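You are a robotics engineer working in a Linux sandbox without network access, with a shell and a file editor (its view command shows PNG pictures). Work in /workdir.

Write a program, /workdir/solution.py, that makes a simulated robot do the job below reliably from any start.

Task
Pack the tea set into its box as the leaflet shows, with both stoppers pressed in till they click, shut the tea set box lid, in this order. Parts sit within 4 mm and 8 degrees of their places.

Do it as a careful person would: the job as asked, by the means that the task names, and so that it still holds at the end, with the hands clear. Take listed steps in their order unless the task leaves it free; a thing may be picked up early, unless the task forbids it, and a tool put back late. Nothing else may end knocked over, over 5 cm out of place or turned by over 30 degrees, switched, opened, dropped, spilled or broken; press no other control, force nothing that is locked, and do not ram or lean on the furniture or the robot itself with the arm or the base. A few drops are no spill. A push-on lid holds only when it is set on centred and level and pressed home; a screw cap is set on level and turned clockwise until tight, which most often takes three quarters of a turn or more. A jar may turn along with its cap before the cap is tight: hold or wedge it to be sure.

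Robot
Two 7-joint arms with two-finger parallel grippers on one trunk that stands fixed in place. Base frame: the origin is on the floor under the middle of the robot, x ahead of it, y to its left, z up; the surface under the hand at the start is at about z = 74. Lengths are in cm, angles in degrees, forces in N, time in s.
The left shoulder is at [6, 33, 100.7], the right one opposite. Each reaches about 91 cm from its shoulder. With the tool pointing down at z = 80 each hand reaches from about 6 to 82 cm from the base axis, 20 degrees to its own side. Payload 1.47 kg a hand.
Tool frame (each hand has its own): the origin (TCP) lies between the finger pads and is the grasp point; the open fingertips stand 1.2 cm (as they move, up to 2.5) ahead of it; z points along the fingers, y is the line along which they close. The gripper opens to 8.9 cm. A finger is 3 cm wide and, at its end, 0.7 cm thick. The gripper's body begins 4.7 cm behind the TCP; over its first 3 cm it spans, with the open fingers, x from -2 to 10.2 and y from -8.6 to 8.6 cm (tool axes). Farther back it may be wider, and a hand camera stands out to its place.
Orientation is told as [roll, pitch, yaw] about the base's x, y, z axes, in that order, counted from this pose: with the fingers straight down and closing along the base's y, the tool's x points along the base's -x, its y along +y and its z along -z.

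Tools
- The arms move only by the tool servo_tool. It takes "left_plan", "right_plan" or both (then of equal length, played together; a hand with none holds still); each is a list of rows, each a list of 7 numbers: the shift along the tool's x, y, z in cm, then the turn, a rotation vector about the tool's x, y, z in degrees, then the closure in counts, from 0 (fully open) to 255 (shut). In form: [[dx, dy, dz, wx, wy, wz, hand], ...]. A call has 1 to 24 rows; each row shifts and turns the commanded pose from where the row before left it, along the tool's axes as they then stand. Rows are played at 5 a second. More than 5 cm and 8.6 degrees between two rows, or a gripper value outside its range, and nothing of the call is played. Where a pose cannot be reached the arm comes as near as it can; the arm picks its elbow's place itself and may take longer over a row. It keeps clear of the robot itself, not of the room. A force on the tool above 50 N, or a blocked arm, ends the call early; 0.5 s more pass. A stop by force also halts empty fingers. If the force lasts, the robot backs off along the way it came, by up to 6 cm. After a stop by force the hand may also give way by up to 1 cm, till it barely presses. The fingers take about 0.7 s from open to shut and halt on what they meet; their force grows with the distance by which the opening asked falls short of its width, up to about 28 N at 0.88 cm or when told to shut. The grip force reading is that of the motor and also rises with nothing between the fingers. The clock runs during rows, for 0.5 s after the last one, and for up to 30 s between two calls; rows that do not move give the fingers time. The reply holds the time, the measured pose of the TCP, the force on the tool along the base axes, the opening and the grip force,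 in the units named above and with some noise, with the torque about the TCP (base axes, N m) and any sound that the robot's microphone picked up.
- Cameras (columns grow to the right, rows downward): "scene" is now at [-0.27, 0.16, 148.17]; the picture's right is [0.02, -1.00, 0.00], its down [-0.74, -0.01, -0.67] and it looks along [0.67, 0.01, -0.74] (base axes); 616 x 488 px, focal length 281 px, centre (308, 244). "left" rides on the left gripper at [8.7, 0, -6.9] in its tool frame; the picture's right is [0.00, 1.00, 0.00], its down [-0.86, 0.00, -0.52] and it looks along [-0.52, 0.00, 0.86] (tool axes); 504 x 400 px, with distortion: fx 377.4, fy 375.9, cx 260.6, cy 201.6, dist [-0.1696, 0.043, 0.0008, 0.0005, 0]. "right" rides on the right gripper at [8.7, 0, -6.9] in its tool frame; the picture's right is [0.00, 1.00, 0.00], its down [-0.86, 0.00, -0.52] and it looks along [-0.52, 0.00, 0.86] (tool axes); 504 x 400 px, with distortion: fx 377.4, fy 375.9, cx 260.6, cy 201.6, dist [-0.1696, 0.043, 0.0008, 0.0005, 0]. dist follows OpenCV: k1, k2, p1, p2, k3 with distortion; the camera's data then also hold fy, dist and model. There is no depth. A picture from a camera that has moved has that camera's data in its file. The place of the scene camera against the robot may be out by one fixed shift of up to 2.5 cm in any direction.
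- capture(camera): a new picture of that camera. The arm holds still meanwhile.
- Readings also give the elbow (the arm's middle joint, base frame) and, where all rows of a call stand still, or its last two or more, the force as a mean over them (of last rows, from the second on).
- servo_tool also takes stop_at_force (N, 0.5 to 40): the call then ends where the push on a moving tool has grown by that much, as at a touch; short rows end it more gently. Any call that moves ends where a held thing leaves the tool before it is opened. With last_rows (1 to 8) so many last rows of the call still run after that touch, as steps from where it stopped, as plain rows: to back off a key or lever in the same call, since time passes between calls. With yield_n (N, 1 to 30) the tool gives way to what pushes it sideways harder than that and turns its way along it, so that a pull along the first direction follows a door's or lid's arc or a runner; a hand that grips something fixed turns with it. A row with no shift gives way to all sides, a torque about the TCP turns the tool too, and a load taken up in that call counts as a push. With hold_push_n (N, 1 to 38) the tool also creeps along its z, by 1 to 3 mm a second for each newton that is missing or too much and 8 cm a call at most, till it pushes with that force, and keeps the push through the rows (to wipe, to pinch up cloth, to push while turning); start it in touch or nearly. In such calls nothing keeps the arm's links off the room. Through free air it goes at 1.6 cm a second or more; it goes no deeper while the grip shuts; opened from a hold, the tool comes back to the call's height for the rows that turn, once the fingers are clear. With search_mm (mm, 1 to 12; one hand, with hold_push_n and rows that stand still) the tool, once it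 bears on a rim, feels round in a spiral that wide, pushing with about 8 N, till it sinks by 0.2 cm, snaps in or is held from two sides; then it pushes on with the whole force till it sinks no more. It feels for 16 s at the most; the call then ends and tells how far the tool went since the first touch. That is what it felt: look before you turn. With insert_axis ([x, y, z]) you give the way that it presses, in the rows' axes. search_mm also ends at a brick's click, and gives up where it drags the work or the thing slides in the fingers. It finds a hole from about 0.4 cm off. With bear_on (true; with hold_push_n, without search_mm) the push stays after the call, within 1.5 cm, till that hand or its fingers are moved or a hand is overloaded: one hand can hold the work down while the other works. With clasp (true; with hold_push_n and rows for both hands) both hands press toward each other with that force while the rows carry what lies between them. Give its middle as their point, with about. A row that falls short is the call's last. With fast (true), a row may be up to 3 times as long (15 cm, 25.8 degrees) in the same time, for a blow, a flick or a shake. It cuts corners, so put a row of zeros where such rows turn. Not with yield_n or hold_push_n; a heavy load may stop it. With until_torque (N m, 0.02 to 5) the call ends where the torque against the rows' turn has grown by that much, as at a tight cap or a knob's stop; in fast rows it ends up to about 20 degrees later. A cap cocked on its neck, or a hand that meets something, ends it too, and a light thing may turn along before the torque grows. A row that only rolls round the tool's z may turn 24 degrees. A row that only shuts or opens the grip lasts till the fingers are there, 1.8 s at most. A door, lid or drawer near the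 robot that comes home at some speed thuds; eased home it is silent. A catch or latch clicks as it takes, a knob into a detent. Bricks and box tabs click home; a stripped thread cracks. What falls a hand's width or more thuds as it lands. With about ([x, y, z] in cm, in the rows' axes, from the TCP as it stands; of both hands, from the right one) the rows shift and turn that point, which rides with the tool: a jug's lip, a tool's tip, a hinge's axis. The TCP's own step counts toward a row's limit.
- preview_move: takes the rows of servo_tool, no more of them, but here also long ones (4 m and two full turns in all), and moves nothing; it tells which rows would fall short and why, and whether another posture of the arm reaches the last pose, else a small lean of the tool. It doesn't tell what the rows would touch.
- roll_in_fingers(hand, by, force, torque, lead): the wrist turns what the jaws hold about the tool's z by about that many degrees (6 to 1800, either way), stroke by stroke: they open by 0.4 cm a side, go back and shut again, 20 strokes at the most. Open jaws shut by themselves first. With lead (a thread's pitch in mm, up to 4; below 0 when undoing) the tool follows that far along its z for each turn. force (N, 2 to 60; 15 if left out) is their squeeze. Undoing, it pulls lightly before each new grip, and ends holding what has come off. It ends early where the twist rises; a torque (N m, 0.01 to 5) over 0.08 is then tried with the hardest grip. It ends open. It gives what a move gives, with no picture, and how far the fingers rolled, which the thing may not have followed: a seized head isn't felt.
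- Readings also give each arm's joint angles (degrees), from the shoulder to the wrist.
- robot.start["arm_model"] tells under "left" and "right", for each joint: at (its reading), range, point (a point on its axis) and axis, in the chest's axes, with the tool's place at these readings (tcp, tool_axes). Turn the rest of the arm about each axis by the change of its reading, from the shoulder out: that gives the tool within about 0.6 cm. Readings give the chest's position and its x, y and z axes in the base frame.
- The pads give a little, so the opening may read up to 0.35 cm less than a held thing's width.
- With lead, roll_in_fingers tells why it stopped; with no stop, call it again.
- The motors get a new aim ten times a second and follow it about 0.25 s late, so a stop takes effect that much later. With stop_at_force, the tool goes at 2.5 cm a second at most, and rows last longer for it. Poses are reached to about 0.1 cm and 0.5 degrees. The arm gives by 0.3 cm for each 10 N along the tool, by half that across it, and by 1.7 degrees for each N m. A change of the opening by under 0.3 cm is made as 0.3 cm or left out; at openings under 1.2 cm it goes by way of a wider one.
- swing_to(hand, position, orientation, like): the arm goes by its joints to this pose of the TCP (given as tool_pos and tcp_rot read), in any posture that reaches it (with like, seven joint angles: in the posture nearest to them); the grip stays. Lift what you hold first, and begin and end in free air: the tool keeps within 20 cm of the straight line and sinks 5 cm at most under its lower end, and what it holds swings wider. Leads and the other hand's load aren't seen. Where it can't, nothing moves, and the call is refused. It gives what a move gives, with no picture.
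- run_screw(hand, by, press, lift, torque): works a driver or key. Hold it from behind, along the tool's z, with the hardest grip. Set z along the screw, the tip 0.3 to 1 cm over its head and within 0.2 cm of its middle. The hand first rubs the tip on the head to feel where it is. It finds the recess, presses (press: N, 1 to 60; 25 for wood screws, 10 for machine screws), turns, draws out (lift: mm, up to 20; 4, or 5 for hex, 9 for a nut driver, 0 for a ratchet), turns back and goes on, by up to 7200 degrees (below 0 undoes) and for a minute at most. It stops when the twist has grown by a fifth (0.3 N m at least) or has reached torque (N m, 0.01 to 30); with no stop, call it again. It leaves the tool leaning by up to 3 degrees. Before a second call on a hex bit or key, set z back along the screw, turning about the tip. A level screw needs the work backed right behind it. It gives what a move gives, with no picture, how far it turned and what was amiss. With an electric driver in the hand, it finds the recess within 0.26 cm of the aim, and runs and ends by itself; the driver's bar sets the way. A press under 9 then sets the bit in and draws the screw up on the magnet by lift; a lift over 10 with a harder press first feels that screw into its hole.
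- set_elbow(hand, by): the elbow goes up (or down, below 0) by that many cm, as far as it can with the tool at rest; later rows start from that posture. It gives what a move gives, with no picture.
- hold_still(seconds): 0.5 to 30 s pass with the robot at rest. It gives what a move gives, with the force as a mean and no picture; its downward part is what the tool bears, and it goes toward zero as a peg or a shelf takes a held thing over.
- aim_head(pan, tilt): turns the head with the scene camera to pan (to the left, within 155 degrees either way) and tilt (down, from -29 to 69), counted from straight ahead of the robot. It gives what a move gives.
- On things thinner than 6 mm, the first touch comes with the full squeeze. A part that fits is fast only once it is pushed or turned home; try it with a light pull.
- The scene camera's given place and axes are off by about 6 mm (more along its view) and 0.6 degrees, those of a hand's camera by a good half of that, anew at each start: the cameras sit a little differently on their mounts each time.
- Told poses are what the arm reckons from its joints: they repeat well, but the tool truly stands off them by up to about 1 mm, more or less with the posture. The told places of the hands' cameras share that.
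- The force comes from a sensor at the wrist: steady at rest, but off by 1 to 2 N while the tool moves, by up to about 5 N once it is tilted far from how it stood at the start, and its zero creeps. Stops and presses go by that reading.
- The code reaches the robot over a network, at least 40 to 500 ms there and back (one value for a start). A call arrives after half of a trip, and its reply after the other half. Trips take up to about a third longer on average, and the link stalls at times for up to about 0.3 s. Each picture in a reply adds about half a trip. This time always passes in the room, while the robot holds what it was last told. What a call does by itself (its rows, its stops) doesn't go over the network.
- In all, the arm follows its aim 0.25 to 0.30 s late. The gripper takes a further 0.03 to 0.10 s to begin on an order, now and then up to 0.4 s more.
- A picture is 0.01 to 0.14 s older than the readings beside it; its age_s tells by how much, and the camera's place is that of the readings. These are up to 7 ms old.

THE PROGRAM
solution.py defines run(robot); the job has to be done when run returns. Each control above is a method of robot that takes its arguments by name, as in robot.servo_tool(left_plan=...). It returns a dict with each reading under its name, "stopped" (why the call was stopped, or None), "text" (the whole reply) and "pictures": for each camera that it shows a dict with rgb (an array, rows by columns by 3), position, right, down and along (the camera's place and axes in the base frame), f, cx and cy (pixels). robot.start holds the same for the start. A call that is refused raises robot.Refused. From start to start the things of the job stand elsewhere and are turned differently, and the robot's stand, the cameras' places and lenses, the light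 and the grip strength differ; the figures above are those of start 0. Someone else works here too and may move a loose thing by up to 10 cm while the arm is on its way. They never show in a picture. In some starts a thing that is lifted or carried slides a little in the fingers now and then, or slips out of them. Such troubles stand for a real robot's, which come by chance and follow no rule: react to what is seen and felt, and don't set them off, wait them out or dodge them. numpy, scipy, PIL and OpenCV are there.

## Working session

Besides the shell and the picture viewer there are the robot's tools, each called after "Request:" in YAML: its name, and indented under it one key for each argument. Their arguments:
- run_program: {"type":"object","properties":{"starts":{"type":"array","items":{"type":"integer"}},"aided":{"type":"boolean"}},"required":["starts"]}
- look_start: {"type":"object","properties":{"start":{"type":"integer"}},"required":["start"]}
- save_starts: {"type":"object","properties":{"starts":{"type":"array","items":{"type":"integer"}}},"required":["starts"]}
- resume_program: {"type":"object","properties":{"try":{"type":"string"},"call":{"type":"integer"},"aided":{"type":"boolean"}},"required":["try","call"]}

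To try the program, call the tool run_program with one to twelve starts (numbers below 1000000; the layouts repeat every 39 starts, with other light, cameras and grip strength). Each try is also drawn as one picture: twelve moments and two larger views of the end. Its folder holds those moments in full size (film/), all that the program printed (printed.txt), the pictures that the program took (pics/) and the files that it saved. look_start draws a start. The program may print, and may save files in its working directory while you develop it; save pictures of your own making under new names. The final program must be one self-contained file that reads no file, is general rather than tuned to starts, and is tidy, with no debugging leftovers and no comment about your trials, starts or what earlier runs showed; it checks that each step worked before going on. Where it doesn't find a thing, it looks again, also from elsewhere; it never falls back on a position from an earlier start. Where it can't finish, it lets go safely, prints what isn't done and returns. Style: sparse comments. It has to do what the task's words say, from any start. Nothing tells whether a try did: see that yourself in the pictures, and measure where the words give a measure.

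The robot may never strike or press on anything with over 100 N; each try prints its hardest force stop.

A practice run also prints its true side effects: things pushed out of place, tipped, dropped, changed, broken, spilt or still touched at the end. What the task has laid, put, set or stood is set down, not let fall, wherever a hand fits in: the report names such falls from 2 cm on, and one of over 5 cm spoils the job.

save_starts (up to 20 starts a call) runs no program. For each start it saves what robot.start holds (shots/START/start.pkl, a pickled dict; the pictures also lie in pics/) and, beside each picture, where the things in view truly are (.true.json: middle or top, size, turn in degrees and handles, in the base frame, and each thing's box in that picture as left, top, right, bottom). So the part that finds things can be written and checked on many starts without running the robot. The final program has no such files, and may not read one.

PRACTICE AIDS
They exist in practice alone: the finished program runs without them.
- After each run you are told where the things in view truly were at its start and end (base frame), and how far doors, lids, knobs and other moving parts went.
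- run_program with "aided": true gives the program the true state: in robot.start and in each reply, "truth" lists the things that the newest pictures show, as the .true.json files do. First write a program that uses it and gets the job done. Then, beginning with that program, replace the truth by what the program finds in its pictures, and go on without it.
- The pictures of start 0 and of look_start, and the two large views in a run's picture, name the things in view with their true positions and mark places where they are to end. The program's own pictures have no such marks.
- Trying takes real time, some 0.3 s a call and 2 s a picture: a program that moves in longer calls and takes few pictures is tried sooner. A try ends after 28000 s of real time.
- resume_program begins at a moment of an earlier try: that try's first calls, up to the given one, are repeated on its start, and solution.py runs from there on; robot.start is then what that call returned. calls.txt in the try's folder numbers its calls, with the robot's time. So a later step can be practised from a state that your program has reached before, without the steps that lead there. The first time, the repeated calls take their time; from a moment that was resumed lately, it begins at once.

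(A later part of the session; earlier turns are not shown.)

```bash
cd /workdir/dev; cat > c44.py <<'EOF'
from ed import *
sub(A, "(1.1, 2.44)], 4.0, 1.05, 1.45,", "(1.1, 2.44)], 4.0, 1.32, 1.6,")
EOF
python3 c44.py; cd ..; sh dev/build.sh; cd dev; cat > stat.py <<'EOF'
import glob,re,ast,sys,numpy as np,collections
D=collections.defaultdict(list)
for f in sorted(sum((glob.glob('/workdir/runs/%s*/trace.txt'%p) for p in sys.argv[1:]),[])):
    for l in open(f):
        m=re.search(r"## sits_well \('(.*?)', True.*\('true', (\[.*?\]), 'yaw', (\S+), 'tilt', (\S+),",l)
        if m: D[m[1]].append([*ast.literal_eval(m[2]),int(m[3]),int(m[4])])
for k,v in D.items():
    v=np.array(v);print('%-14s'%k,len(v),'mean',v.mean(0).round(2),'sd',v.std(0).round(2),'max',np.abs(v).max(0),'tilts>2',v[v[:,4]>2,4])
EOF
mv stat.py sstat.py; python3 sstat.py 050 051 052 053 058
```

```text
white caddy    48 mean [-0.02  0.04 -0.01  0.    0.  ] sd [0.07 0.1  0.03 0.   0.  ] max [0.15 0.31 0.09 0.   0.  ] tilts>2 []
black caddy    47 mean [-0.01  0.01 -0.01  0.    0.  ] sd [0.07 0.1  0.03 0.   0.  ] max [0.16 0.28 0.06 0.   0.  ] tilts>2 []
pitcher        46 mean [-0.01  0.03 -0.03  0.28  0.  ] sd [0.06 0.06 0.02 1.36 0.  ] max [0.17 0.15 0.08 4.   0.  ] tilts>2 []
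pot            45 mean [ 0.1  -0.01  0.02  0.16  0.  ] sd [0.13 0.11 0.03 1.56 0.  ] max [0.41 0.25 0.07 4.   0.  ] tilts>2 []
strainer       44 mean [ 0.    0.04 -0.02  0.    0.  ] sd [0.1  0.09 0.04 0.   0.  ] max [0.23 0.3  0.15 0.   0.  ] tilts>2 []
pot lid        43 mean [ 0.05 -0.01 -0.02  0.14  0.  ] sd [0.11 0.11 0.03 1.23 0.  ] max [0.29 0.34 0.08 3.   0.  ] tilts>2 []
lid rest       44 mean [ 0.01  0.03 -0.01  0.    0.  ] sd [0.06 0.1  0.03 0.   0.  ] max [0.18 0.34 0.1  0.   0.  ] tilts>2 []
scoop          44 mean [-0.    0.01 -0.07  0.14  0.  ] sd [0.06 0.07 0.02 0.55 0.  ] max [0.14 0.19 0.13 1.   0.  ] tilts>2 []
tea pet        44 mean [-0.    0.06  0.18  0.02  1.23] sd [0.07 0.1  0.06 0.92 2.85] max [ 0.17  0.25  0.39  2.   10.  ] tilts>2 [ 7.  8.  7.  8. 10.  7.  7.]
cup            258 mean [0.02 0.04 0.02 0.   0.05] sd [0.08 0.09 0.03 0.   0.34] max [0.25 0.39 0.12 0.   3.  ] tilts>2 [3. 3.]
white stopper  2 mean [ 0.12  0.06 -0.02  0.    0.  ] sd [0.03 0.05 0.06 0.   0.  ] max [0.15 0.11 0.07 0.   0.  ] tilts>2 []
black stopper  14 mean [ 0.06  0.02 -0.    0.    0.  ] sd [0.09 0.1  0.04 0.   0.  ] max [0.2  0.17 0.07 0.   0.  ] tilts>2 []
```

```bash
cd /workdir; sh dev/build.sh; cd dev; (./py mock.py > mock.out 2>&1 &) ; sleep 5; cat mock.out
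```

```text
(no output)
```

Request:
run_program:
  starts: [192,194,201,202,203,204,205,206]
  aided: true

```text
start 192: the program ran to its end; ended at 600 s after 383 calls; force stops 0; side effects: none; picture: runs/060_start192/film.png
truly, at the start (base frame, cm): tea set box middle [60.0, 14.0, 75.8], turned -90.0 degrees; celadon pot middle [66.9, 42.0, 76.4], turned -113.0 degrees; celadon pot lid middle [84.8, 33.4, 75.4], turned -131.0 degrees; celadon pitcher middle [70.0, -32.2, 76.6], turned 79.0 degrees; celadon strainer middle [73.1, -10.9, 75.2], turned 176.0 degrees; small caddy middle [61.8, 53.6, 76.5], turned -74.0 degrees; small caddy middle [65.9, -19.8, 76.5], turned 108.0 degrees; celadon cup middle [50.5, 52.4, 75.5], turned 96.0 degrees; celadon cup middle [40.9, 27.1, 75.5], turned -136.0 degrees; celadon cup middle [55.3, 42.0, 75.5], turned -93.0 degrees; celadon cup middle [54.8, -33.9, 75.5], turned -74.0 degrees; celadon cup middle [43.6, -31.5, 75.5], turned 135.0 degrees; celadon cup middle [41.0, 9.6, 75.5], turned 128.0 degrees; clay tea pet middle [44.1, 50.9, 75.4], turned -3.0 degrees; clay lid rest middle [57.9, -26.3, 75.3], turned -80.0 degrees; bamboo scoop middle [51.6, -14.9, 74.7], turned -118.0 degrees
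truly, at the end (base frame, cm): tea set box middle [60.1, 14.0, 75.8], turned -90.0 degrees; celadon pot middle [66.1, 17.6, 77.2], turned -90.0 degrees; celadon pot lid middle [66.1, 17.0, 80.0], turned -90.0 degrees; celadon pitcher middle [66.1, 7.9, 77.4], turned -95.0 degrees; celadon strainer middle [66.1, 7.8, 80.2], turned -169.0 degrees; small caddy middle [66.2, 27.7, 77.3], turned -105.0 degrees; small caddy middle [66.1, 0.2, 77.3], turned 108.0 degrees; celadon cup middle [53.0, 16.9, 77.4], turned 110.0 degrees; celadon cup middle [53.0, 11.1, 77.4], turned -135.0 degrees; celadon cup middle [52.9, 5.2, 77.4], turned 135.0 degrees; celadon cup middle [53.0, 22.9, 77.4], turned -158.0 degrees; bamboo scoop middle [58.8, 13.4, 77.5], turned -90.0 degrees; caddy stopper middle [66.2, 27.7, 80.1], turned 117.0 degrees; caddy stopper middle [66.1, 0.2, 80.1], turned -19.0 degrees; tea set box lid middle [60.0, 14.0, 81.1], turned to -0.0 degrees (shut 0.0, open 108.0); cup box middle [50.5, -44.5, 76.2], turned -87.0 degrees
truly, parts that move: tea set box lid turns from 0 (shut) to 108 (open) degrees: 108 at the start, -0 to 108 on the way, -0 at the end
[382] The tea set is packed and the lid is shut.
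calls 382 pics 76 cpu 43

start 194: the program ran to its end; ended at 852 s after 480 calls; force stops 0; side effects: none; picture: runs/060_start194/film.png
truly, at the start (base frame, cm): tea set box middle [58.8, -8.5, 75.8], turned -89.0 degrees; celadon pot middle [68.4, 30.4, 76.4], turned -36.0 degrees; celadon pot lid middle [75.2, 12.1, 75.4], turned 118.0 degrees; celadon pitcher middle [42.5, -43.4, 76.6], turned -142.0 degrees; celadon strainer middle [73.4, -43.5, 75.2], turned 7.0 degrees; small caddy middle [57.7, 29.8, 76.5], turned 93.0 degrees; small caddy middle [50.3, -34.2, 76.5], turned 87.0 degrees; celadon cup middle [51.6, 15.8, 75.5], turned 14.0 degrees; celadon cup middle [72.2, 19.4, 75.5], turned 168.0 degrees; celadon cup middle [39.7, -0.1, 75.5], turned -66.0 degrees; celadon cup middle [60.7, -37.0, 75.5], turned 134.0 degrees; celadon cup middle [40.1, -12.8, 75.5], turned 60.0 degrees; celadon cup middle [66.9, -53.6, 75.5], turned 102.0 degrees; clay tea pet middle [41.4, 31.7, 75.4], turned 90.0 degrees; clay lid rest middle [57.1, -50.0, 75.3], turned -107.0 degrees; bamboo scoop middle [74.2, -31.7, 74.7], turned -93.0 degrees
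truly, at the end (base frame, cm): tea set box middle [58.9, -8.6, 75.8], turned -89.0 degrees; celadon pitcher middle [65.0, -14.6, 77.4], turned -87.0 degrees; small caddy middle [65.3, -22.3, 77.3], turned 115.0 degrees; celadon cup middle [52.1, -23.6, 77.4], turned 138.0 degrees; celadon cup middle [51.8, -11.7, 77.4], turned 74.0 degrees; celadon cup middle [52.1, -17.5, 77.4], turned 104.0 degrees; clay lid rest middle [58.3, -20.6, 77.5], turned -105.0 degrees; bamboo scoop middle [57.5, -9.0, 77.5], turned -89.0 degrees; caddy stopper middle [65.3, -22.3, 80.1], turned -141.0 degrees; tea set box lid middle [58.8, -8.6, 81.1], turned to -0.0 degrees (shut 0.0, open 108.0); cup box middle [45.5, -64.5, 76.2], turned -87.0 degrees
truly, parts that move: tea set box lid turns from 0 (shut) to 108 (open) degrees: -0 at the start, -0 to -0 on the way, -0 at the end
[110] Setback: lifting the pot was stopped: stopped in row 5 (left hand): the held thing left the tool; the commanded pose is now the measured one
[480] The tea set is packed and the lid is shut.
calls 480 pics 90 cpu 68

start 201: the program ran to its end; ended at 619 s after 400 calls; force stops 0; side effects: none; picture: runs/060_start201/film.png
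truly, at the start (base frame, cm): tea set box middle [55.0, -1.0, 75.8], turned -90.0 degrees; celadon pot middle [80.2, 22.2, 76.4], turned -146.0 degrees; celadon pot lid middle [60.6, 22.7, 75.4], turned 159.0 degrees; celadon pitcher middle [60.0, -25.4, 76.6], turned 42.0 degrees; celadon strainer middle [47.4, -40.9, 75.2], turned -77.0 degrees; small caddy middle [49.4, 26.7, 76.5], turned -71.0 degrees; small caddy middle [65.3, -44.4, 76.5], turned -152.0 degrees; celadon cup middle [38.4, 12.0, 75.5], turned -28.0 degrees; celadon cup middle [38.5, 24.0, 75.5], turned 42.0 degrees; celadon cup middle [47.7, 37.7, 75.5], turned 159.0 degrees; celadon cup middle [48.8, -24.9, 75.5], turned -106.0 degrees; celadon cup middle [47.7, -32.6, 75.5], turned 88.0 degrees; celadon cup middle [36.9, -26.2, 75.5], turned -21.0 degrees; clay tea pet middle [68.6, 23.3, 75.4], turned -84.0 degrees; clay lid rest middle [64.3, -36.0, 75.3], turned -80.0 degrees; bamboo scoop middle [71.2, -28.1, 74.7], turned -99.0 degrees
truly, at the end (base frame, cm): tea set box middle [55.1, -1.0, 75.8], turned -90.0 degrees; celadon pot middle [61.1, 2.6, 77.2], turned -90.0 degrees; celadon pot lid middle [61.1, 1.9, 80.0], turned -92.0 degrees; celadon pitcher middle [61.1, -7.1, 77.4], turned -91.0 degrees; celadon strainer middle [61.0, -7.3, 80.2], turned -77.0 degrees; small caddy middle [61.2, 12.7, 77.3], turned -72.0 degrees; small caddy middle [61.1, -14.8, 77.3], turned -152.0 degrees; bamboo scoop middle [53.7, -1.4, 77.5], turned -90.0 degrees; caddy stopper middle [61.2, 12.7, 80.1], turned 112.0 degrees; caddy stopper middle [61.1, -14.8, 80.1], turned -82.0 degrees; tea set box lid middle [55.0, -1.0, 81.1], turned to -0.0 degrees (shut 0.0, open 108.0); cup box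 middle [45.5, -59.5, 76.2], turned -87.0 degrees
truly, parts that move: tea set box lid turns from 0 (shut) to 108 (open) degrees: -0 at the start, -0 to -0 on the way, -0 at the end
[400] The tea set is packed and the lid is shut.
calls 400 pics 75 cpu 59

start 202: the program ran to its end; ended at 569 s after 290 calls; force stops 0; side effects: none; picture: runs/060_start202/film.png
truly, at the start (base frame, cm): tea set box middle [59.7, 6.1, 75.8], turned 91.0 degrees; celadon pot middle [69.4, 42.2, 76.4], turned -11.0 degrees; celadon pot lid middle [75.6, 30.9, 75.4], turned 167.0 degrees; celadon pitcher middle [35.6, -24.4, 76.6], turned 148.0 degrees; celadon strainer middle [59.1, -37.9, 75.2], turned -33.0 degrees; small caddy middle [49.3, 34.6, 76.5], turned 104.0 degrees; small caddy middle [43.4, -15.3, 76.5], turned -174.0 degrees; celadon cup middle [40.4, 6.0, 75.5], turned -168.0 degrees; celadon cup middle [58.5, 33.1, 75.5], turned -167.0 degrees; celadon cup middle [41.2, 25.4, 75.5], turned 102.0 degrees; celadon cup middle [52.4, -27.2, 75.5], turned 15.0 degrees; celadon cup middle [39.9, -35.3, 75.5], turned -172.0 degrees; celadon cup middle [33.9, -6.1, 75.5], turned -100.0 degrees; clay tea pet middle [45.5, 43.6, 75.4], turned -136.0 degrees; clay lid rest middle [33.0, -37.9, 75.3], turned 139.0 degrees; bamboo scoop middle [66.3, -18.4, 74.7], turned 171.0 degrees
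truly, at the end (base frame, cm): tea set box middle [51.6, -19.1, 76.8], turned 118.0 degrees; celadon pot middle [69.4, 42.2, 76.4], turned -11.0 degrees; celadon pot lid middle [77.1, 30.9, 75.4], turned 177.0 degrees; celadon pitcher middle [33.0, -26.5, 76.6], turned 132.0 degrees; celadon strainer middle [59.5, -39.0, 75.2], turned -20.0 degrees; small caddy middle [49.3, 35.1, 76.5], turned 109.0 degrees; small caddy middle [49.1, -37.2, 80.4], turned -176.0 degrees; celadon cup middle [36.4, -30.6, 75.5], turned 155.0 degrees; celadon cup middle [58.9, 35.7, 75.5], turned -149.0 degrees; celadon cup middle [38.0, 45.0, 75.5], turned 144.0 degrees; celadon cup middle [54.4, -41.1, 75.5], turned 72.0 degrees; celadon cup middle [39.2, -35.8, 75.5], turned -171.0 degrees; celadon cup middle [40.0, -9.7, 1.5], turned -43.0 degrees; clay tea pet middle [45.5, 43.6, 75.4], turned -136.0 degrees; clay lid rest middle [33.0, -37.9, 75.3], turned 139.0 degrees; bamboo scoop middle [68.8, -27.7, 74.7], turned -150.0 degrees
[130] Setback: the box is not where it was
[153] Setback: no grip for the white caddy
[192] Setback: the white caddy cannot be reached
[194] Setback: the white caddy cannot be reached
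[196] Setback: the white caddy cannot be reached
[196] Setback: the white caddy cannot be reached
[200] Setback: the black caddy is not where it was seen
[206] Setback: the black caddy is not where it was seen
[255] Setback: the fingers missed the lid
[289] Setback: the fingers missed the lid
aborted
calls 290 pics 78 cpu 85

start 203: the program ran to its end; ended at 807 s after 472 calls; force stops 0; side effects: none; picture: runs/060_start203/film.png
truly, at the start (base frame, cm): tea set box middle [61.1, -1.0, 75.8], turned 6.0 degrees; celadon pot middle [56.9, 33.2, 76.4], turned -99.0 degrees; celadon pitcher middle [63.9, -21.7, 76.6], turned 15.0 degrees; celadon strainer middle [34.8, -33.0, 75.2], turned 40.0 degrees; small caddy middle [47.4, 31.5, 76.5], turned -106.0 degrees; small caddy middle [32.4, -21.9, 76.5], turned 118.0 degrees; celadon cup middle [41.0, 19.7, 75.5], turned 104.0 degrees; celadon cup middle [37.5, 33.1, 75.5], turned 85.0 degrees; celadon cup middle [30.0, 16.5, 75.5], turned 128.0 degrees; celadon cup middle [43.9, -23.3, 75.5], turned 97.0 degrees; celadon cup middle [44.8, -34.2, 75.5], turned 16.0 degrees; celadon cup middle [35.6, -13.0, 75.5], turned 104.0 degrees; clay tea pet middle [30.6, 31.1, 75.4], turned -88.0 degrees; clay lid rest middle [55.3, -32.8, 75.3], turned -55.0 degrees; bamboo scoop middle [62.9, -43.2, 74.7], turned -73.0 degrees; caddy stopper middle [50.4, 22.7, 75.1], turned -5.0 degrees
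truly, at the end (base frame, cm): tea set box middle [61.2, -0.9, 75.8], turned 6.0 degrees; celadon pot middle [56.7, 4.7, 77.2], turned 14.0 degrees; celadon pot lid middle [57.5, 4.9, 80.0], turned 6.0 degrees; celadon pitcher middle [66.6, 5.7, 77.4], turned 7.0 degrees; celadon strainer middle [66.6, 5.6, 80.2], turned 51.0 degrees; small caddy middle [46.8, 3.6, 77.3], turned -115.0 degrees; small caddy middle [74.2, 6.6, 77.3], turned 155.0 degrees; celadon cup middle [41.0, 19.7, 75.5], turned 104.0 degrees; celadon cup middle [47.4, -9.6, 77.4], turned 91.0 degrees; celadon cup middle [53.1, -8.9, 77.4], turned -150.0 degrees; celadon cup middle [59.1, -8.3, 77.4], turned 133.0 degrees; celadon cup middle [70.6, -6.9, 77.4], turned 95.0 degrees; clay tea pet middle [49.3, -3.2, 77.6], turned -173.0 degrees; clay lid rest middle [73.2, -0.5, 77.5], turned -19.0 degrees; bamboo scoop middle [61.8, -2.2, 77.5], turned 6.0 degrees; caddy stopper middle [46.8, 3.6, 80.1], turned 92.0 degrees
[116] Setback: the box is not where it was
[239] Setback: the pot lid is not where it was seen
[420] Setback: the right hand did not arrive: None
[437] Setback: the right hand did not arrive: None
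[454] Setback: the right hand did not arrive: None
[459] Setback: no free way for the hand
[459] Setback: no free way for the hand
[459] Setback: no free way for the hand
[459] Setback: no free way for the hand
[459] Setback: no free way for the hand
[459] Setback: no free way for the hand
BUG f'Setback: {mishap}')
    ~~~~~^^^^^^^^^^^^^^^^^^^^^^
  File "solution.py", line 2593, in print
    if _NP[0] == _LIMIT['prints']: _LIMIT['pics'] = 0; raise _Abort
                                                       ^^^^^^^^^^^^
<run_path>._Abort

[459] Not done: the cup is not packed; the lid is not shut
aborted
calls 459 pics 80 cpu 71

start 204: the program ran to its end; ended at 696 s after 455 calls; force stops 0; side effects: none; picture: runs/060_start204/film.png
truly, at the start (base frame, cm): tea set box middle [57.5, 14.1, 75.8], turned -84.0 degrees; celadon pot middle [69.9, 49.6, 76.4], turned -159.0 degrees; celadon pot lid middle [48.7, 38.5, 75.4], turned 166.0 degrees; celadon pitcher middle [62.3, -10.3, 76.6], turned -85.0 degrees; celadon strainer middle [55.5, -34.0, 75.2], turned -69.0 degrees; small caddy middle [39.0, 30.7, 76.5], turned 64.0 degrees; small caddy middle [58.3, -18.5, 76.5], turned 2.0 degrees; celadon cup middle [40.2, 41.1, 75.5], turned 11.0 degrees; celadon cup middle [39.7, 21.0, 75.5], turned 81.0 degrees; celadon cup middle [79.5, 34.6, 75.5], turned -143.0 degrees; celadon cup middle [38.3, -6.0, 75.5], turned -56.0 degrees; celadon cup middle [53.7, -10.7, 75.5], turned 103.0 degrees; celadon cup middle [40.1, 7.9, 75.5], turned 90.0 degrees; clay tea pet middle [56.2, 43.4, 75.4], turned -117.0 degrees; clay lid rest middle [48.6, -18.4, 75.3], turned 151.0 degrees; bamboo scoop middle [70.3, -24.4, 74.7], turned 96.0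 degrees
truly, at the end (base frame, cm): tea set box middle [57.5, 14.1, 75.8], turned -84.0 degrees; celadon pot middle [63.3, 18.3, 77.2], turned -84.0 degrees; celadon pot lid middle [63.3, 17.6, 80.0], turned -85.0 degrees; celadon pitcher middle [64.1, 8.6, 77.4], turned -85.0 degrees; celadon strainer middle [64.1, 8.7, 80.2], turned -92.0 degrees; small caddy middle [62.1, 28.3, 77.3], turned 84.0 degrees; small caddy middle [64.7, 1.0, 77.3], turned 37.0 degrees; celadon cup middle [50.8, 10.4, 77.4], turned 18.0 degrees; celadon cup middle [50.2, 16.3, 77.4], turned 102.0 degrees; celadon cup middle [52.0, -1.1, 77.4], turned -147.0 degrees; celadon cup middle [49.6, 22.2, 77.4], turned 24.0 degrees; celadon cup middle [51.3, 4.7, 77.4], turned 109.0 degrees; bamboo scoop middle [56.3, 13.4, 77.5], turned 95.0 degrees; caddy stopper middle [62.1, 28.3, 80.1], turned -54.0 degrees; caddy stopper middle [64.7, 1.0, 80.1], turned -120.0 degrees; tea set box lid middle [57.5, 14.1, 81.1], turned to -0.0 degrees (shut 0.0, open 108.0)
truly, parts that move: tea set box lid turns from 0 (shut) to 108 (open) degrees: -0 at the start, -0 to -0 on the way, -0 at the end
[233] Setback: the scoop does not sit well
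[253] Setback: the scoop does not sit well
[455] The tea set is packed and the lid is shut.
calls 455 pics 88 cpu 51

start 205: the program ran to its end; ended at 752 s after 443 calls; force stops 0; side effects: none; picture: runs/060_start205/film.png
truly, at the start (base frame, cm): tea set box middle [51.8, 8.2, 75.8], turned -91.0 degrees; celadon pot middle [66.0, 42.2, 76.4], turned -90.0 degrees; celadon pot lid middle [55.6, 35.1, 75.4], turned 72.0 degrees; celadon pitcher middle [64.2, -16.9, 76.6], turned 23.0 degrees; celadon strainer middle [61.0, -30.3, 75.2], turned 63.0 degrees; small caddy middle [81.2, 39.2, 76.5], turned 156.0 degrees; small caddy middle [58.6, -40.0, 76.5], turned 7.0 degrees; celadon cup middle [48.6, 33.2, 75.5], turned 86.0 degrees; celadon cup middle [57.6, 46.4, 75.5], turned 107.0 degrees; celadon cup middle [40.0, 35.2, 75.5], turned 169.0 degrees; celadon cup middle [50.1, -17.3, 75.5], turned 73.0 degrees; celadon cup middle [42.0, -26.9, 75.5], turned -68.0 degrees; celadon cup middle [40.9, -18.7, 75.5], turned 8.0 degrees; clay lid rest middle [52.5, -32.7, 75.3], turned 48.0 degrees; bamboo scoop middle [74.2, -15.0, 74.7], turned 85.0 degrees; caddy stopper middle [66.1, 31.2, 75.1], turned 87.0 degrees
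truly, at the end (base frame, cm): tea set box middle [51.8, 8.2, 75.8], turned -91.0 degrees; celadon pot middle [57.8, 11.6, 77.2], turned -91.0 degrees; celadon pot lid middle [58.0, 11.0, 80.0], turned -91.0 degrees; celadon pitcher middle [57.8, 2.0, 77.4], turned -90.0 degrees; celadon strainer middle [57.8, 1.9, 80.2], turned 76.0 degrees; small caddy middle [58.2, 21.8, 77.3], turned -159.0 degrees; small caddy middle [57.7, -5.5, 77.3], turned 7.0 degrees; celadon cup middle [45.0, 17.0, 77.4], turned 159.0 degrees; celadon cup middle [44.8, 11.2, 77.4], turned 122.0 degrees; celadon cup middle [45.0, 22.8, 77.4], turned 153.0 degrees; celadon cup middle [44.7, -0.5, 77.4], turned -69.0 degrees; celadon cup middle [44.8, 5.3, 77.4], turned 8.0 degrees; clay tea pet middle [51.1, 20.2, 77.6], turned 179.0 degrees; bamboo scoop middle [50.5, 7.7, 77.5], turned 89.0 degrees; caddy stopper middle [58.2, 21.8, 80.1], turned 73.0 degrees; caddy stopper middle [57.7, -5.5, 80.1], turned 100.0 degrees
[443] The tea set is packed and the lid is shut.
calls 443 pics 85 cpu 59

start 206: the program ran to its end; ended at 610 s after 371 calls; force stops 0; side effects: none; picture: runs/060_start206/film.png
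truly, at the start (base frame, cm): tea set box middle [65.5, 3.0, 75.8], turned -95.0 degrees; celadon pot middle [70.2, 39.4, 76.4], turned 163.0 degrees; celadon pot lid middle [46.1, 8.2, 75.4], turned 92.0 degrees; celadon pitcher middle [70.8, -25.9, 76.6], turned -101.0 degrees; celadon strainer middle [74.6, -38.1, 75.2], turned -146.0 degrees; small caddy middle [44.7, 38.4, 76.5], turned 50.0 degrees; small caddy middle [53.3, -24.1, 76.5], turned 0.0 degrees; celadon cup middle [52.2, 27.3, 75.5], turned -125.0 degrees; celadon cup middle [58.7, 40.2, 75.5], turned 121.0 degrees; celadon cup middle [43.6, 28.8, 75.5], turned -160.0 degrees; celadon cup middle [43.3, -22.8, 75.5], turned -167.0 degrees; celadon cup middle [53.8, -31.3, 75.5], turned 175.0 degrees; celadon cup middle [45.5, -5.3, 75.5], turned -76.0 degrees; clay tea pet middle [71.6, 28.7, 75.4], turned -25.0 degrees; clay lid rest middle [53.4, -39.4, 75.3], turned -178.0 degrees; bamboo scoop middle [77.6, -23.9, 74.7], turned -93.0 degrees
truly, at the end (base frame, cm): tea set box middle [65.5, 3.0, 75.8], turned -95.0 degrees; celadon pot middle [71.7, 6.0, 77.2], turned -99.0 degrees; celadon pot lid middle [71.7, 5.4, 80.0], turned -97.0 degrees; celadon pitcher middle [71.0, -3.7, 77.4], turned -97.0 degrees; celadon strainer middle [71.0, -3.7, 80.2], turned -138.0 degrees; small caddy middle [72.9, 16.0, 77.3], turned 15.0 degrees; small caddy middle [70.2, -11.2, 77.3], turned -5.0 degrees; celadon cup middle [58.2, 0.7, 77.4], turned 115.0 degrees; celadon cup middle [58.8, 6.6, 77.4], turned -167.0 degrees; celadon cup middle [57.6, -5.1, 77.4], turned 169.0 degrees; celadon cup middle [59.4, 12.4, 77.4], turned -68.0 degrees; bamboo scoop middle [64.2, 2.6, 77.5], turned -95.0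 degrees; caddy stopper middle [72.9, 16.0, 80.1], turned -4.0 degrees; caddy stopper middle [70.2, -11.2, 80.1], turned -97.0 degrees; tea set box lid middle [65.5, 3.0, 81.1], turned to -0.0 degrees (shut 0.0, open 108.0); cup box middle [50.5, -54.5, 76.2], turned -87.0 degrees
truly, parts that move: tea set box lid turns from 0 (shut) to 108 (open) degrees: -0 at the start, -0 to -0 on the way, -0 at the end
[71] Setback: the pitcher is not where it was seen
[371] The tea set is packed and the lid is shut.
calls 371 pics 74 cpu 46
```

View /workdir/runs/060_start202/film.png

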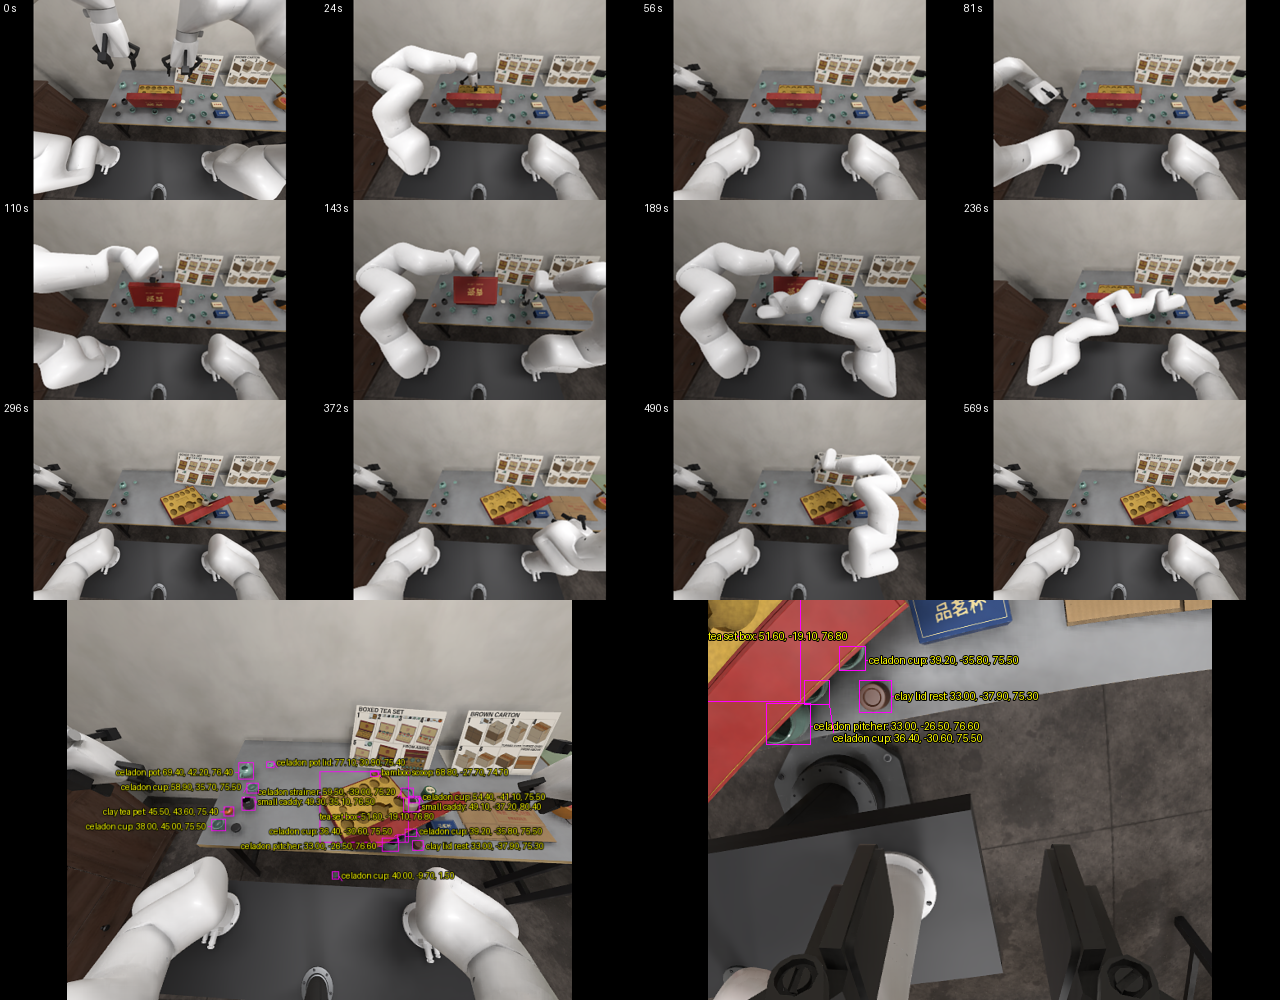

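```bash
cd /workdir/dev; cat mock.out | tail -5; ./py - <<'EOF'
from pics import *
for r in ('060_start202','060_start203'):
    P=pics(r);last=None
    for i,p in enumerate(P):
        for t in p['truth']:
            if t['name']=='tea set box' and (t['centre'],t['yaw'])!=last: last=(t['centre'],t['yaw']);print(r,i,p['n'],p['who'][-40:],last,'believed',p['box'][:2,3].round(1),round(yaw_of(p['box'])))
EOF
```

```text
34 calls 322 pics 46 cpu 33 lid 0 LEFT ['pot'] S:cupx2 | Lr20 | Ll0 | !322 The tea set is packed and the lid is shut.
35 calls 286 pics 45 cpu 29 lid 0 LEFT ['pot'] S:scoop | Ll0 | !286 The tea set is packed and the lid is shut.
36 calls 285 pics 47 cpu 28 lid 0 LEFT ['pot'] S:pot lid | Ll0 | !285 The tea set is packed and the lid is shut.
37 calls 287 pics 43 cpu 26 lid 0 LEFT ['pot'] S:pot lid | Lr92 | Ll0 | !287 The tea set is packed and the lid is shut.
38 calls 357 pics 53 cpu 48 lid 0 LEFT ['pot'] S:pot lidx2 | Lr20 | S:scoopx3 | Ll45 | Lr0 | !357 The tea set is packed and the lid is shut.
060_start202 0 2 ['<genexpr>', 'attempt', 'prepare', 'look'] ([59.7, 6.1, 75.8], 91.0) believed [0. 0.] 0
060_start202 20 60 ['stage', 'reach_for', 'look', 'look'] ([59.7, 6.2, 75.8], 91.0) believed [59.7  6.3] 91
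060_start202 29 130 ['put', 'sight_load', 'look', 'look'] ([65.2, 15.3, 77.2], 94.0) believed [59.7  6.4] 91
060_start202 30 146 ['recover', 'set_down', 'look', 'look'] ([51.5, -19.1, 77.1], 118.0) believed [59.7  6.4] 91
060_start202 31 149 ['attempt', 'bring_lid_to', 'check_box', 'look_from_head'] ([51.6, -19.1, 76.8], 118.0) believed [59.7  6.4] 91
060_start203 0 2 ['<genexpr>', 'attempt', 'prepare', 'look'] ([61.1, -1.0, 75.8], 6.0) believed [0. 0.] 0
060_start203 48 239 ['stage', 'reach_for', 'look', 'look'] ([61.2, -0.9, 75.8], 6.0) believed [61.2 -0.9] 7
```

```bash
cd /workdir; ls shots | tr '\n' ' '; python3 - <<'EOF'
import json,glob
for d in sorted(glob.glob('/workdir/shots/*'),key=lambda d:int(d.split('/')[-1])):
    f=glob.glob(d+'/pics/*scene*.true.json')[0];T=json.load(open(f));T=T if isinstance(T,list) else T.get('things',T)
    print(d.split('/')[-1],[(t['centre'][:2],t['yaw']) for t in T if t['name']=='tea set box'],end='; ')
EOF
echo; cat dev/mock.out | cut -c1-150 | head -12; ls runs | grep -E "start(7|8|46|47|85|86|124|125|163|164)$"
```

```text
0 1 10 11 12 13 14 15 16 17 18 19 2 20 21 22 23 24 25 26 27 28 29 3 30 31 32 33 34 35 36 37 38 39 4 40 46 5 54 6 7 78 8 9 0 [([56.5, 5.6], -88.0)]; 1 [([45.1, -5.3], -90.0)]; 2 [([46.8, -1.5], -91.0)]; 3 [([70.0, 4.5], -94.0)]; 4 [([66.1, -5.8], -91.0)]; 5 [([63.7, 9.3], -91.0)]; 6 [([55.0, -1.0], -90.0)]; 7 [([59.7, 6.1], 91.0)]; 8 [([61.1, -1.0], 6.0)]; 9 [([57.5, 14.1], -84.0)]; 10 [([51.8, 8.2], -91.0)]; 11 [([65.5, 3.0], -95.0)]; 12 [([54.8, -5.7], -91.0)]; 13 [([58.4, -3.2], -88.0)]; 14 [([60.0, 14.0], -90.0)]; 15 [([71.9, 11.3], 1.0)]; 16 [([50.0, -1.0], -90.0)]; 17 [([59.1, 8.8], -86.0)]; 18 [([69.5, 8.0], -88.0)]; 19 [([58.6, 5.0], 175.0)]; 20 [([56.2, 6.4], -175.0)]; 21 [([46.8, 7.6], -88.0)]; 22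 [([45.8, -6.7], -89.0)]; 23 [([45.4, 9.2], -89.0)]; 24 [([62.7, 1.0], -85.0)]; 25 [([60.0, 4.0], -90.0)]; 26 [([72.0, -0.9], -91.0)]; 27 [([43.8, 7.7], -86.0)]; 28 [([45.9, -6.6], -93.0)]; 29 [([50.0, -1.0], -90.0)]; 30 [([58.1, -1.0], -95.0)]; 31 [([60.9, 14.5], -6.0)]; 32 [([55.0, 9.0], -90.0)]; 33 [([63.2, -2.1], -95.0)]; 34 [([50.7, 14.1], -90.0)]; 35 [([50.3, 13.2], -92.0)]; 36 [([60.0, 14.0], -90.0)]; 37 [([69.0, 10.2], -93.0)]; 38 [([58.8, -8.5], -89.0)]; 39 [([56.5, 5.6], -88.0)]; 40 [([45.1, -5.3], -90.0)]; 46 [([59.7, 6.1], 91.0)]; 54 [([71.9, 11.3], 1.0)]; 78 [([56.5, 5.6], -88.0)]; 
0 calls 314 pics 46 cpu 40 lid 0 LEFT ['pot'] S:pot lidx2 | Lr20 | Ll0 | !314 The tea set is packed and the lid is shut.
1 calls 280 pics 45 cpu 31 lid 0 LEFT ['pot'] S:pot | Lr0 | !280 The tea set is packed and the lid is shut.
2 calls 271 pics 43 cpu 30 lid 0 LEFT ['pot'] Lr0 | !271 The tea set is packed and the lid is shut.
3 calls 298 pics 46 cpu 27 lid 0 LEFT ['pot'] S:pitcher | S:scoop | hook r -25 | Lr92 | Ll0 | !298 The tea set is packed and the lid is shut.
4 calls 289 pics 46 cpu 30 lid 0 LEFT ['pot'] S:scoop | Lr0 | !289 The tea set is packed and the lid is shut.
5 calls 290 pics 49 cpu 34 lid 0 LEFT ['pot'] S:scoop | hook r -15 | Ll0 | !290 The tea set is packed and the lid is shut.
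6 calls 326 pics 53 cpu 48 lid 0 LEFT ['pot'] S:potx2 | Lr45 | Ll0 | !326 The tea set is packed and the lid is shut.
7 calls 347 pics 52 cpu 39 lid 0 LEFT ['pot'] S:white caddy | S:white stopperx2 | Lr45 | S:cupx2 | Ll0 | !347 The tea set is packed and the lid is shu
8 calls 349 pics 51 cpu 50 lid 0 LEFT ['pot', 'cup'] S:black stopper | S:pot lidx2 | Lr20 | Lr0 | !349 The tea set is packed and the lid is shut.
9 calls 304 pics 44 cpu 34 lid 0 LEFT ['pot'] S:cupx2 | Lr45 | Ll0 | !304 The tea set is packed and the lid is shut.
10 calls 328 pics 49 cpu 46 lid 0 LEFT ['pot'] S:scoop | S:tea petx2 | Lr20 | Ll0 | !328 The tea set is packed and the lid is shut.
11 calls 285 pics 43 cpu 35 lid 0 LEFT ['pot'] Lr92 | Ll0 | !285 The tea set is packed and the lid is shut.
010_start7
011_start8
021_start8
022_start8
023_start7
023_start8
024_start8
027_start47
047_start7
047_start8
051_start163
051_start164
```

```bash
cd /workdir/dev; sh tr.sh 060_start202 118 150 190; ./py - <<'EOF'
from pics import *
P=pics('060_start202')
for i in (27,28,29,30): print(i,P[i]['n'],P[i]['angle'],[(t['name'],t['centre'],t.get('yaw')) for t in P[i]['truth'] if 'box' in t['name']])
EOF
sed -n 120,147p ../runs/060_start202/calls.txt | cut -c1-260
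```

```text
118 229 l swing_lid>let_lid_go>line 5 [39.8 5.82 106.] [0. 27.8 -178.7] F [0.8 -0.1 0.1] o 4.77 0.0 
119 PIC 27 left sight_lid>look>look
 settle box agree 1.00 d [0.06 -0.05 -0.01] rot [0. 0. -0.14]
 ## follow_lid 108.0 107.75 [59.73 6.39] 91.0
120 233 l travel>go>swing 0 [48.72 -35.92 83.12] [-0.1 36. 164.9] F [0.3 -0.2 0.3] o 4.77 0.1 
121 234 l travel>go>grip 1 [48.83 -35.9 83.09] [-0.1 36. 164.9] F [1.2 0.1 0.6] o 6.67 0.0 
122 PIC 28 left reach_for>look>look
 judge [('white caddy', 1.0, 1.0, [0.1, 0.21])]
 ## reach_for ('white caddy', ([49.17, -35.74, 74.]), 0, 'left', ([48.88, -35.66, 79.06, -15. , 36.]), ([53.63, 20.24, 79.82, -118.96, 36.]), (0.3), ('true', [-0.07, -0.26, 0.0], 'yaw', 0, '
123 236 l take>align>line 3 [48.9 -35.63 82.04] [-0.1 36.1 164.9] F [0.7 0.1 0.7] o 6.67 0.0 
124 238 l pack>take>line 7 [48.88 -35.69 79.05] [-0.1 36.1 164.9] F [1. 0.1 0.7] o 6.67 0.1 
125 239 l pack>take>grip 1 [48.87 -35.7 79.07] [-0.1 36.1 164.9] F [0.7 0.2 0.9] o 5.42 19.0 
126 240 l pack>take>line 5 [48.86 -35.66 83.09] [-0.1 36. 164.9] F [0.8 0.6 -1.] o 5.42 19.7 
127 244 l carry>go>swing 0 [48.86 -35.63 87.81] [-0.2 36.1 164.9] F [1. 0.4 -0.4] o 5.42 19.3 
128 249 l carry>go>swing 0 [60.52 6.2 86.96] [0. 36.3 95.9] F [0.1 -0.6 -0.5] o 5.42 19.3 
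129 250 l carry>go>swing 0 [53.64 20.24 83.85] [0.2 36.1 61.1] F [-0.2 -1.2 -0.3] o 5.42 19.5 
130 PIC 29 left sight_load>look>look
 sight_load white caddy agree 0.98 d [-0.15 -0.02 -0.06] rot [-0.24 1.53 -0.]
 <genexpr> white caddy agree 0.94 d [-0.15 -0.02 -0.] rot [-0.1 0.55 -0.]
 <genexpr> white caddy agree 0.96 d [0. -0. 0.01] rot [-0.05 -0.01 -0.]
 <genexpr> white caddy agree 0.78 d [-0.13 -0.02 0.16] rot [-0.06 0.11 -0.]
 <genexpr> white caddy agree 0.45 d [-0.01 0. -0.11] rot [-0.01 0.75 -0.]
 <genexpr> white caddy agree 0.48 d [-0.06 0.01 -0.1] rot [0.01 -0.39 -0.]
 settle box agree 0.06 d [0.07 0.26 0.01] rot [0. 0. 0.01]
 settle box agree 0.14 d [-0.05 -0.15 -0.01] rot [0. 0. 0.03]
 settle box agree 0.13 d [0.05 -0.07 0.02] rot [0. 0. 0.1]
!! Setback: the box is not where it was
131 254 l recover>go>swing 0 [50.95 9.28 87.48] [-0.1 36. 97.6] F [0.7 -0.9 0.1] o 5.42 19.4 
132 256 l recover>go>swing 0 [55.11 -5.53 87.75] [0.1 35.7 110.1] F [0.6 -0.7 -0.7] o 5.39 18.9 stopped (left hand): the arm was blocked (hand on something outside); the commanded pose i
133 258 l recover>go>back_off 4 [54.05 -1.64 87.7] [0.1 35.7 110.1] F [0.1 -0.6 -0.4] o 5.39 18.4 
134 262 l recover>go>swing 13 [55.59 -0.62 88.47] [-0.1 35.6 100.5] F [0.5 -0.9 -0.3] o 5.39 18.4 
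135 263 l recover>go>swing 0 [56.19 -8.48 88.52] [-0.1 35.6 106.5] F [0.8 -0.4 -0.2] o 5.39 18.0 stopped (left hand): the arm was blocked; the commanded pose is now the measured one
136 266 l recover>go>back_off 4 [55.81 -4.49 88.51] [0. 35.6 106.5] F [0.3 -0.7 -0.3] o 5.39 18.6 
137 271 l recover>go>swing 24 [54.2 -15.14 88.56] [9.6 24.8 124.8] F [1.3 2.2 1.8] o 5.39 18.2 
138 277 l recover>go>swing 24 [52.26 -23.44 87.93] [2.5 19.9 143.8] F [1. 1.7 0.6] o 5.39 18.2 
139 282 l recover>go>swing 24 [49.98 -31.37 90.13] [0.3 35.8 168.8] F [2.2 2.2 -0.2] o 5.39 18.3 heard: thud 
140 283 l recover>go>swing 2 [49.99 -31.36 90.09] [0.3 35.7 168.9] F [1.7 0.8 1.5] o 5.39 18.3 
141 285 l recover>go>swing 0 [48.87 -35.67 83.2] [0.1 36.1 164.4] F [-4. 6.5 2.6] o 5.39 18.4 
142 286 l recover>set_down>line 4 [49.17 -35.98 82.9] [1.9 37.1 165.8] F [-1.8 13.1 23.8] o 5.33 17.6 
143 288 l recover>set_down>line 17 [49.16 -36.16 82.83] [0.6 37.6 165.3] F [-0.2 4.2 0.8] o 5.33 17.2 STOP row 3 (left hand): the force on the tool changed by as much as was asked; the c
144 289 l release>let_go>grip 1 [49.25 -36.13 82.86] [0.7 37.6 165.3] F [1. 2.4 0.6] o 6.63 0.1 
145 291 l release>let_go>line 5 [49.16 -36.26 86.87] [0.5 37. 164.9] F [2. 1.5 1.3] o 6.67 0.0 
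146 PIC 30 left set_down>look>look
 ## note missing | extra cup
147 294 l park>go>swing 0 [51.05 1.59 100.67] [0.2 12.3 -157.4] F [0.2 0.3 0.] o 6.67 0.1 
148 296 l park>go>swing 0 [27.91 47.95 111.98] [0.2 10.1 -170.] F [0.5 0.3 0.] o 6.67 0.1 
149 PIC 31 scene bring_lid_to>check_box>look_from_head
 ## check_box (108, ([50.33, -20.99]), 118.77516131849984)
150 299 r travel>go>swing 0 [50.86 -42.21 97.18] [0.1 3.4 -175.2] F [0. 0.3 -0.2] o 6.2 0.1 
27 119 108.0 [('tea set box', [59.7, 6.2, 75.8], 91.0)]
28 122 108 [('tea set box', [59.7, 6.2, 75.8], 91.0)]
29 130 108 [('tea set box', [65.2, 15.3, 77.2], 94.0)]
30 146 108 [('tea set box', [51.5, -19.1, 77.1], 118.0)]
120 232.6 s swing_to
121 233.9 s servo_tool
122 234.0 s capture
123 235.5 s servo_tool
124 237.6 s servo_tool
125 238.7 s servo_tool
126 240.3 s servo_tool
127 243.5 s swing_to
128 248.8 s swing_to
129 250.4 s swing_to
130 250.5 s capture
131 253.6 s swing_to
132 255.6 s swing_to
133 258.0 s servo_tool
134 261.5 s servo_tool
135 263.2 s swing_to
136 265.6 s servo_tool
137 271.3 s servo_tool
138 276.8 s servo_tool
139 282.2 s servo_tool
140 283.3 s servo_tool
141 284.8 s swing_to
142 286.3 s servo_tool
143 287.6 s servo_tool
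144 289.1 s servo_tool
145 290.8 s servo_tool
146 290.9 s capture
147 293.5 s swing_to
```

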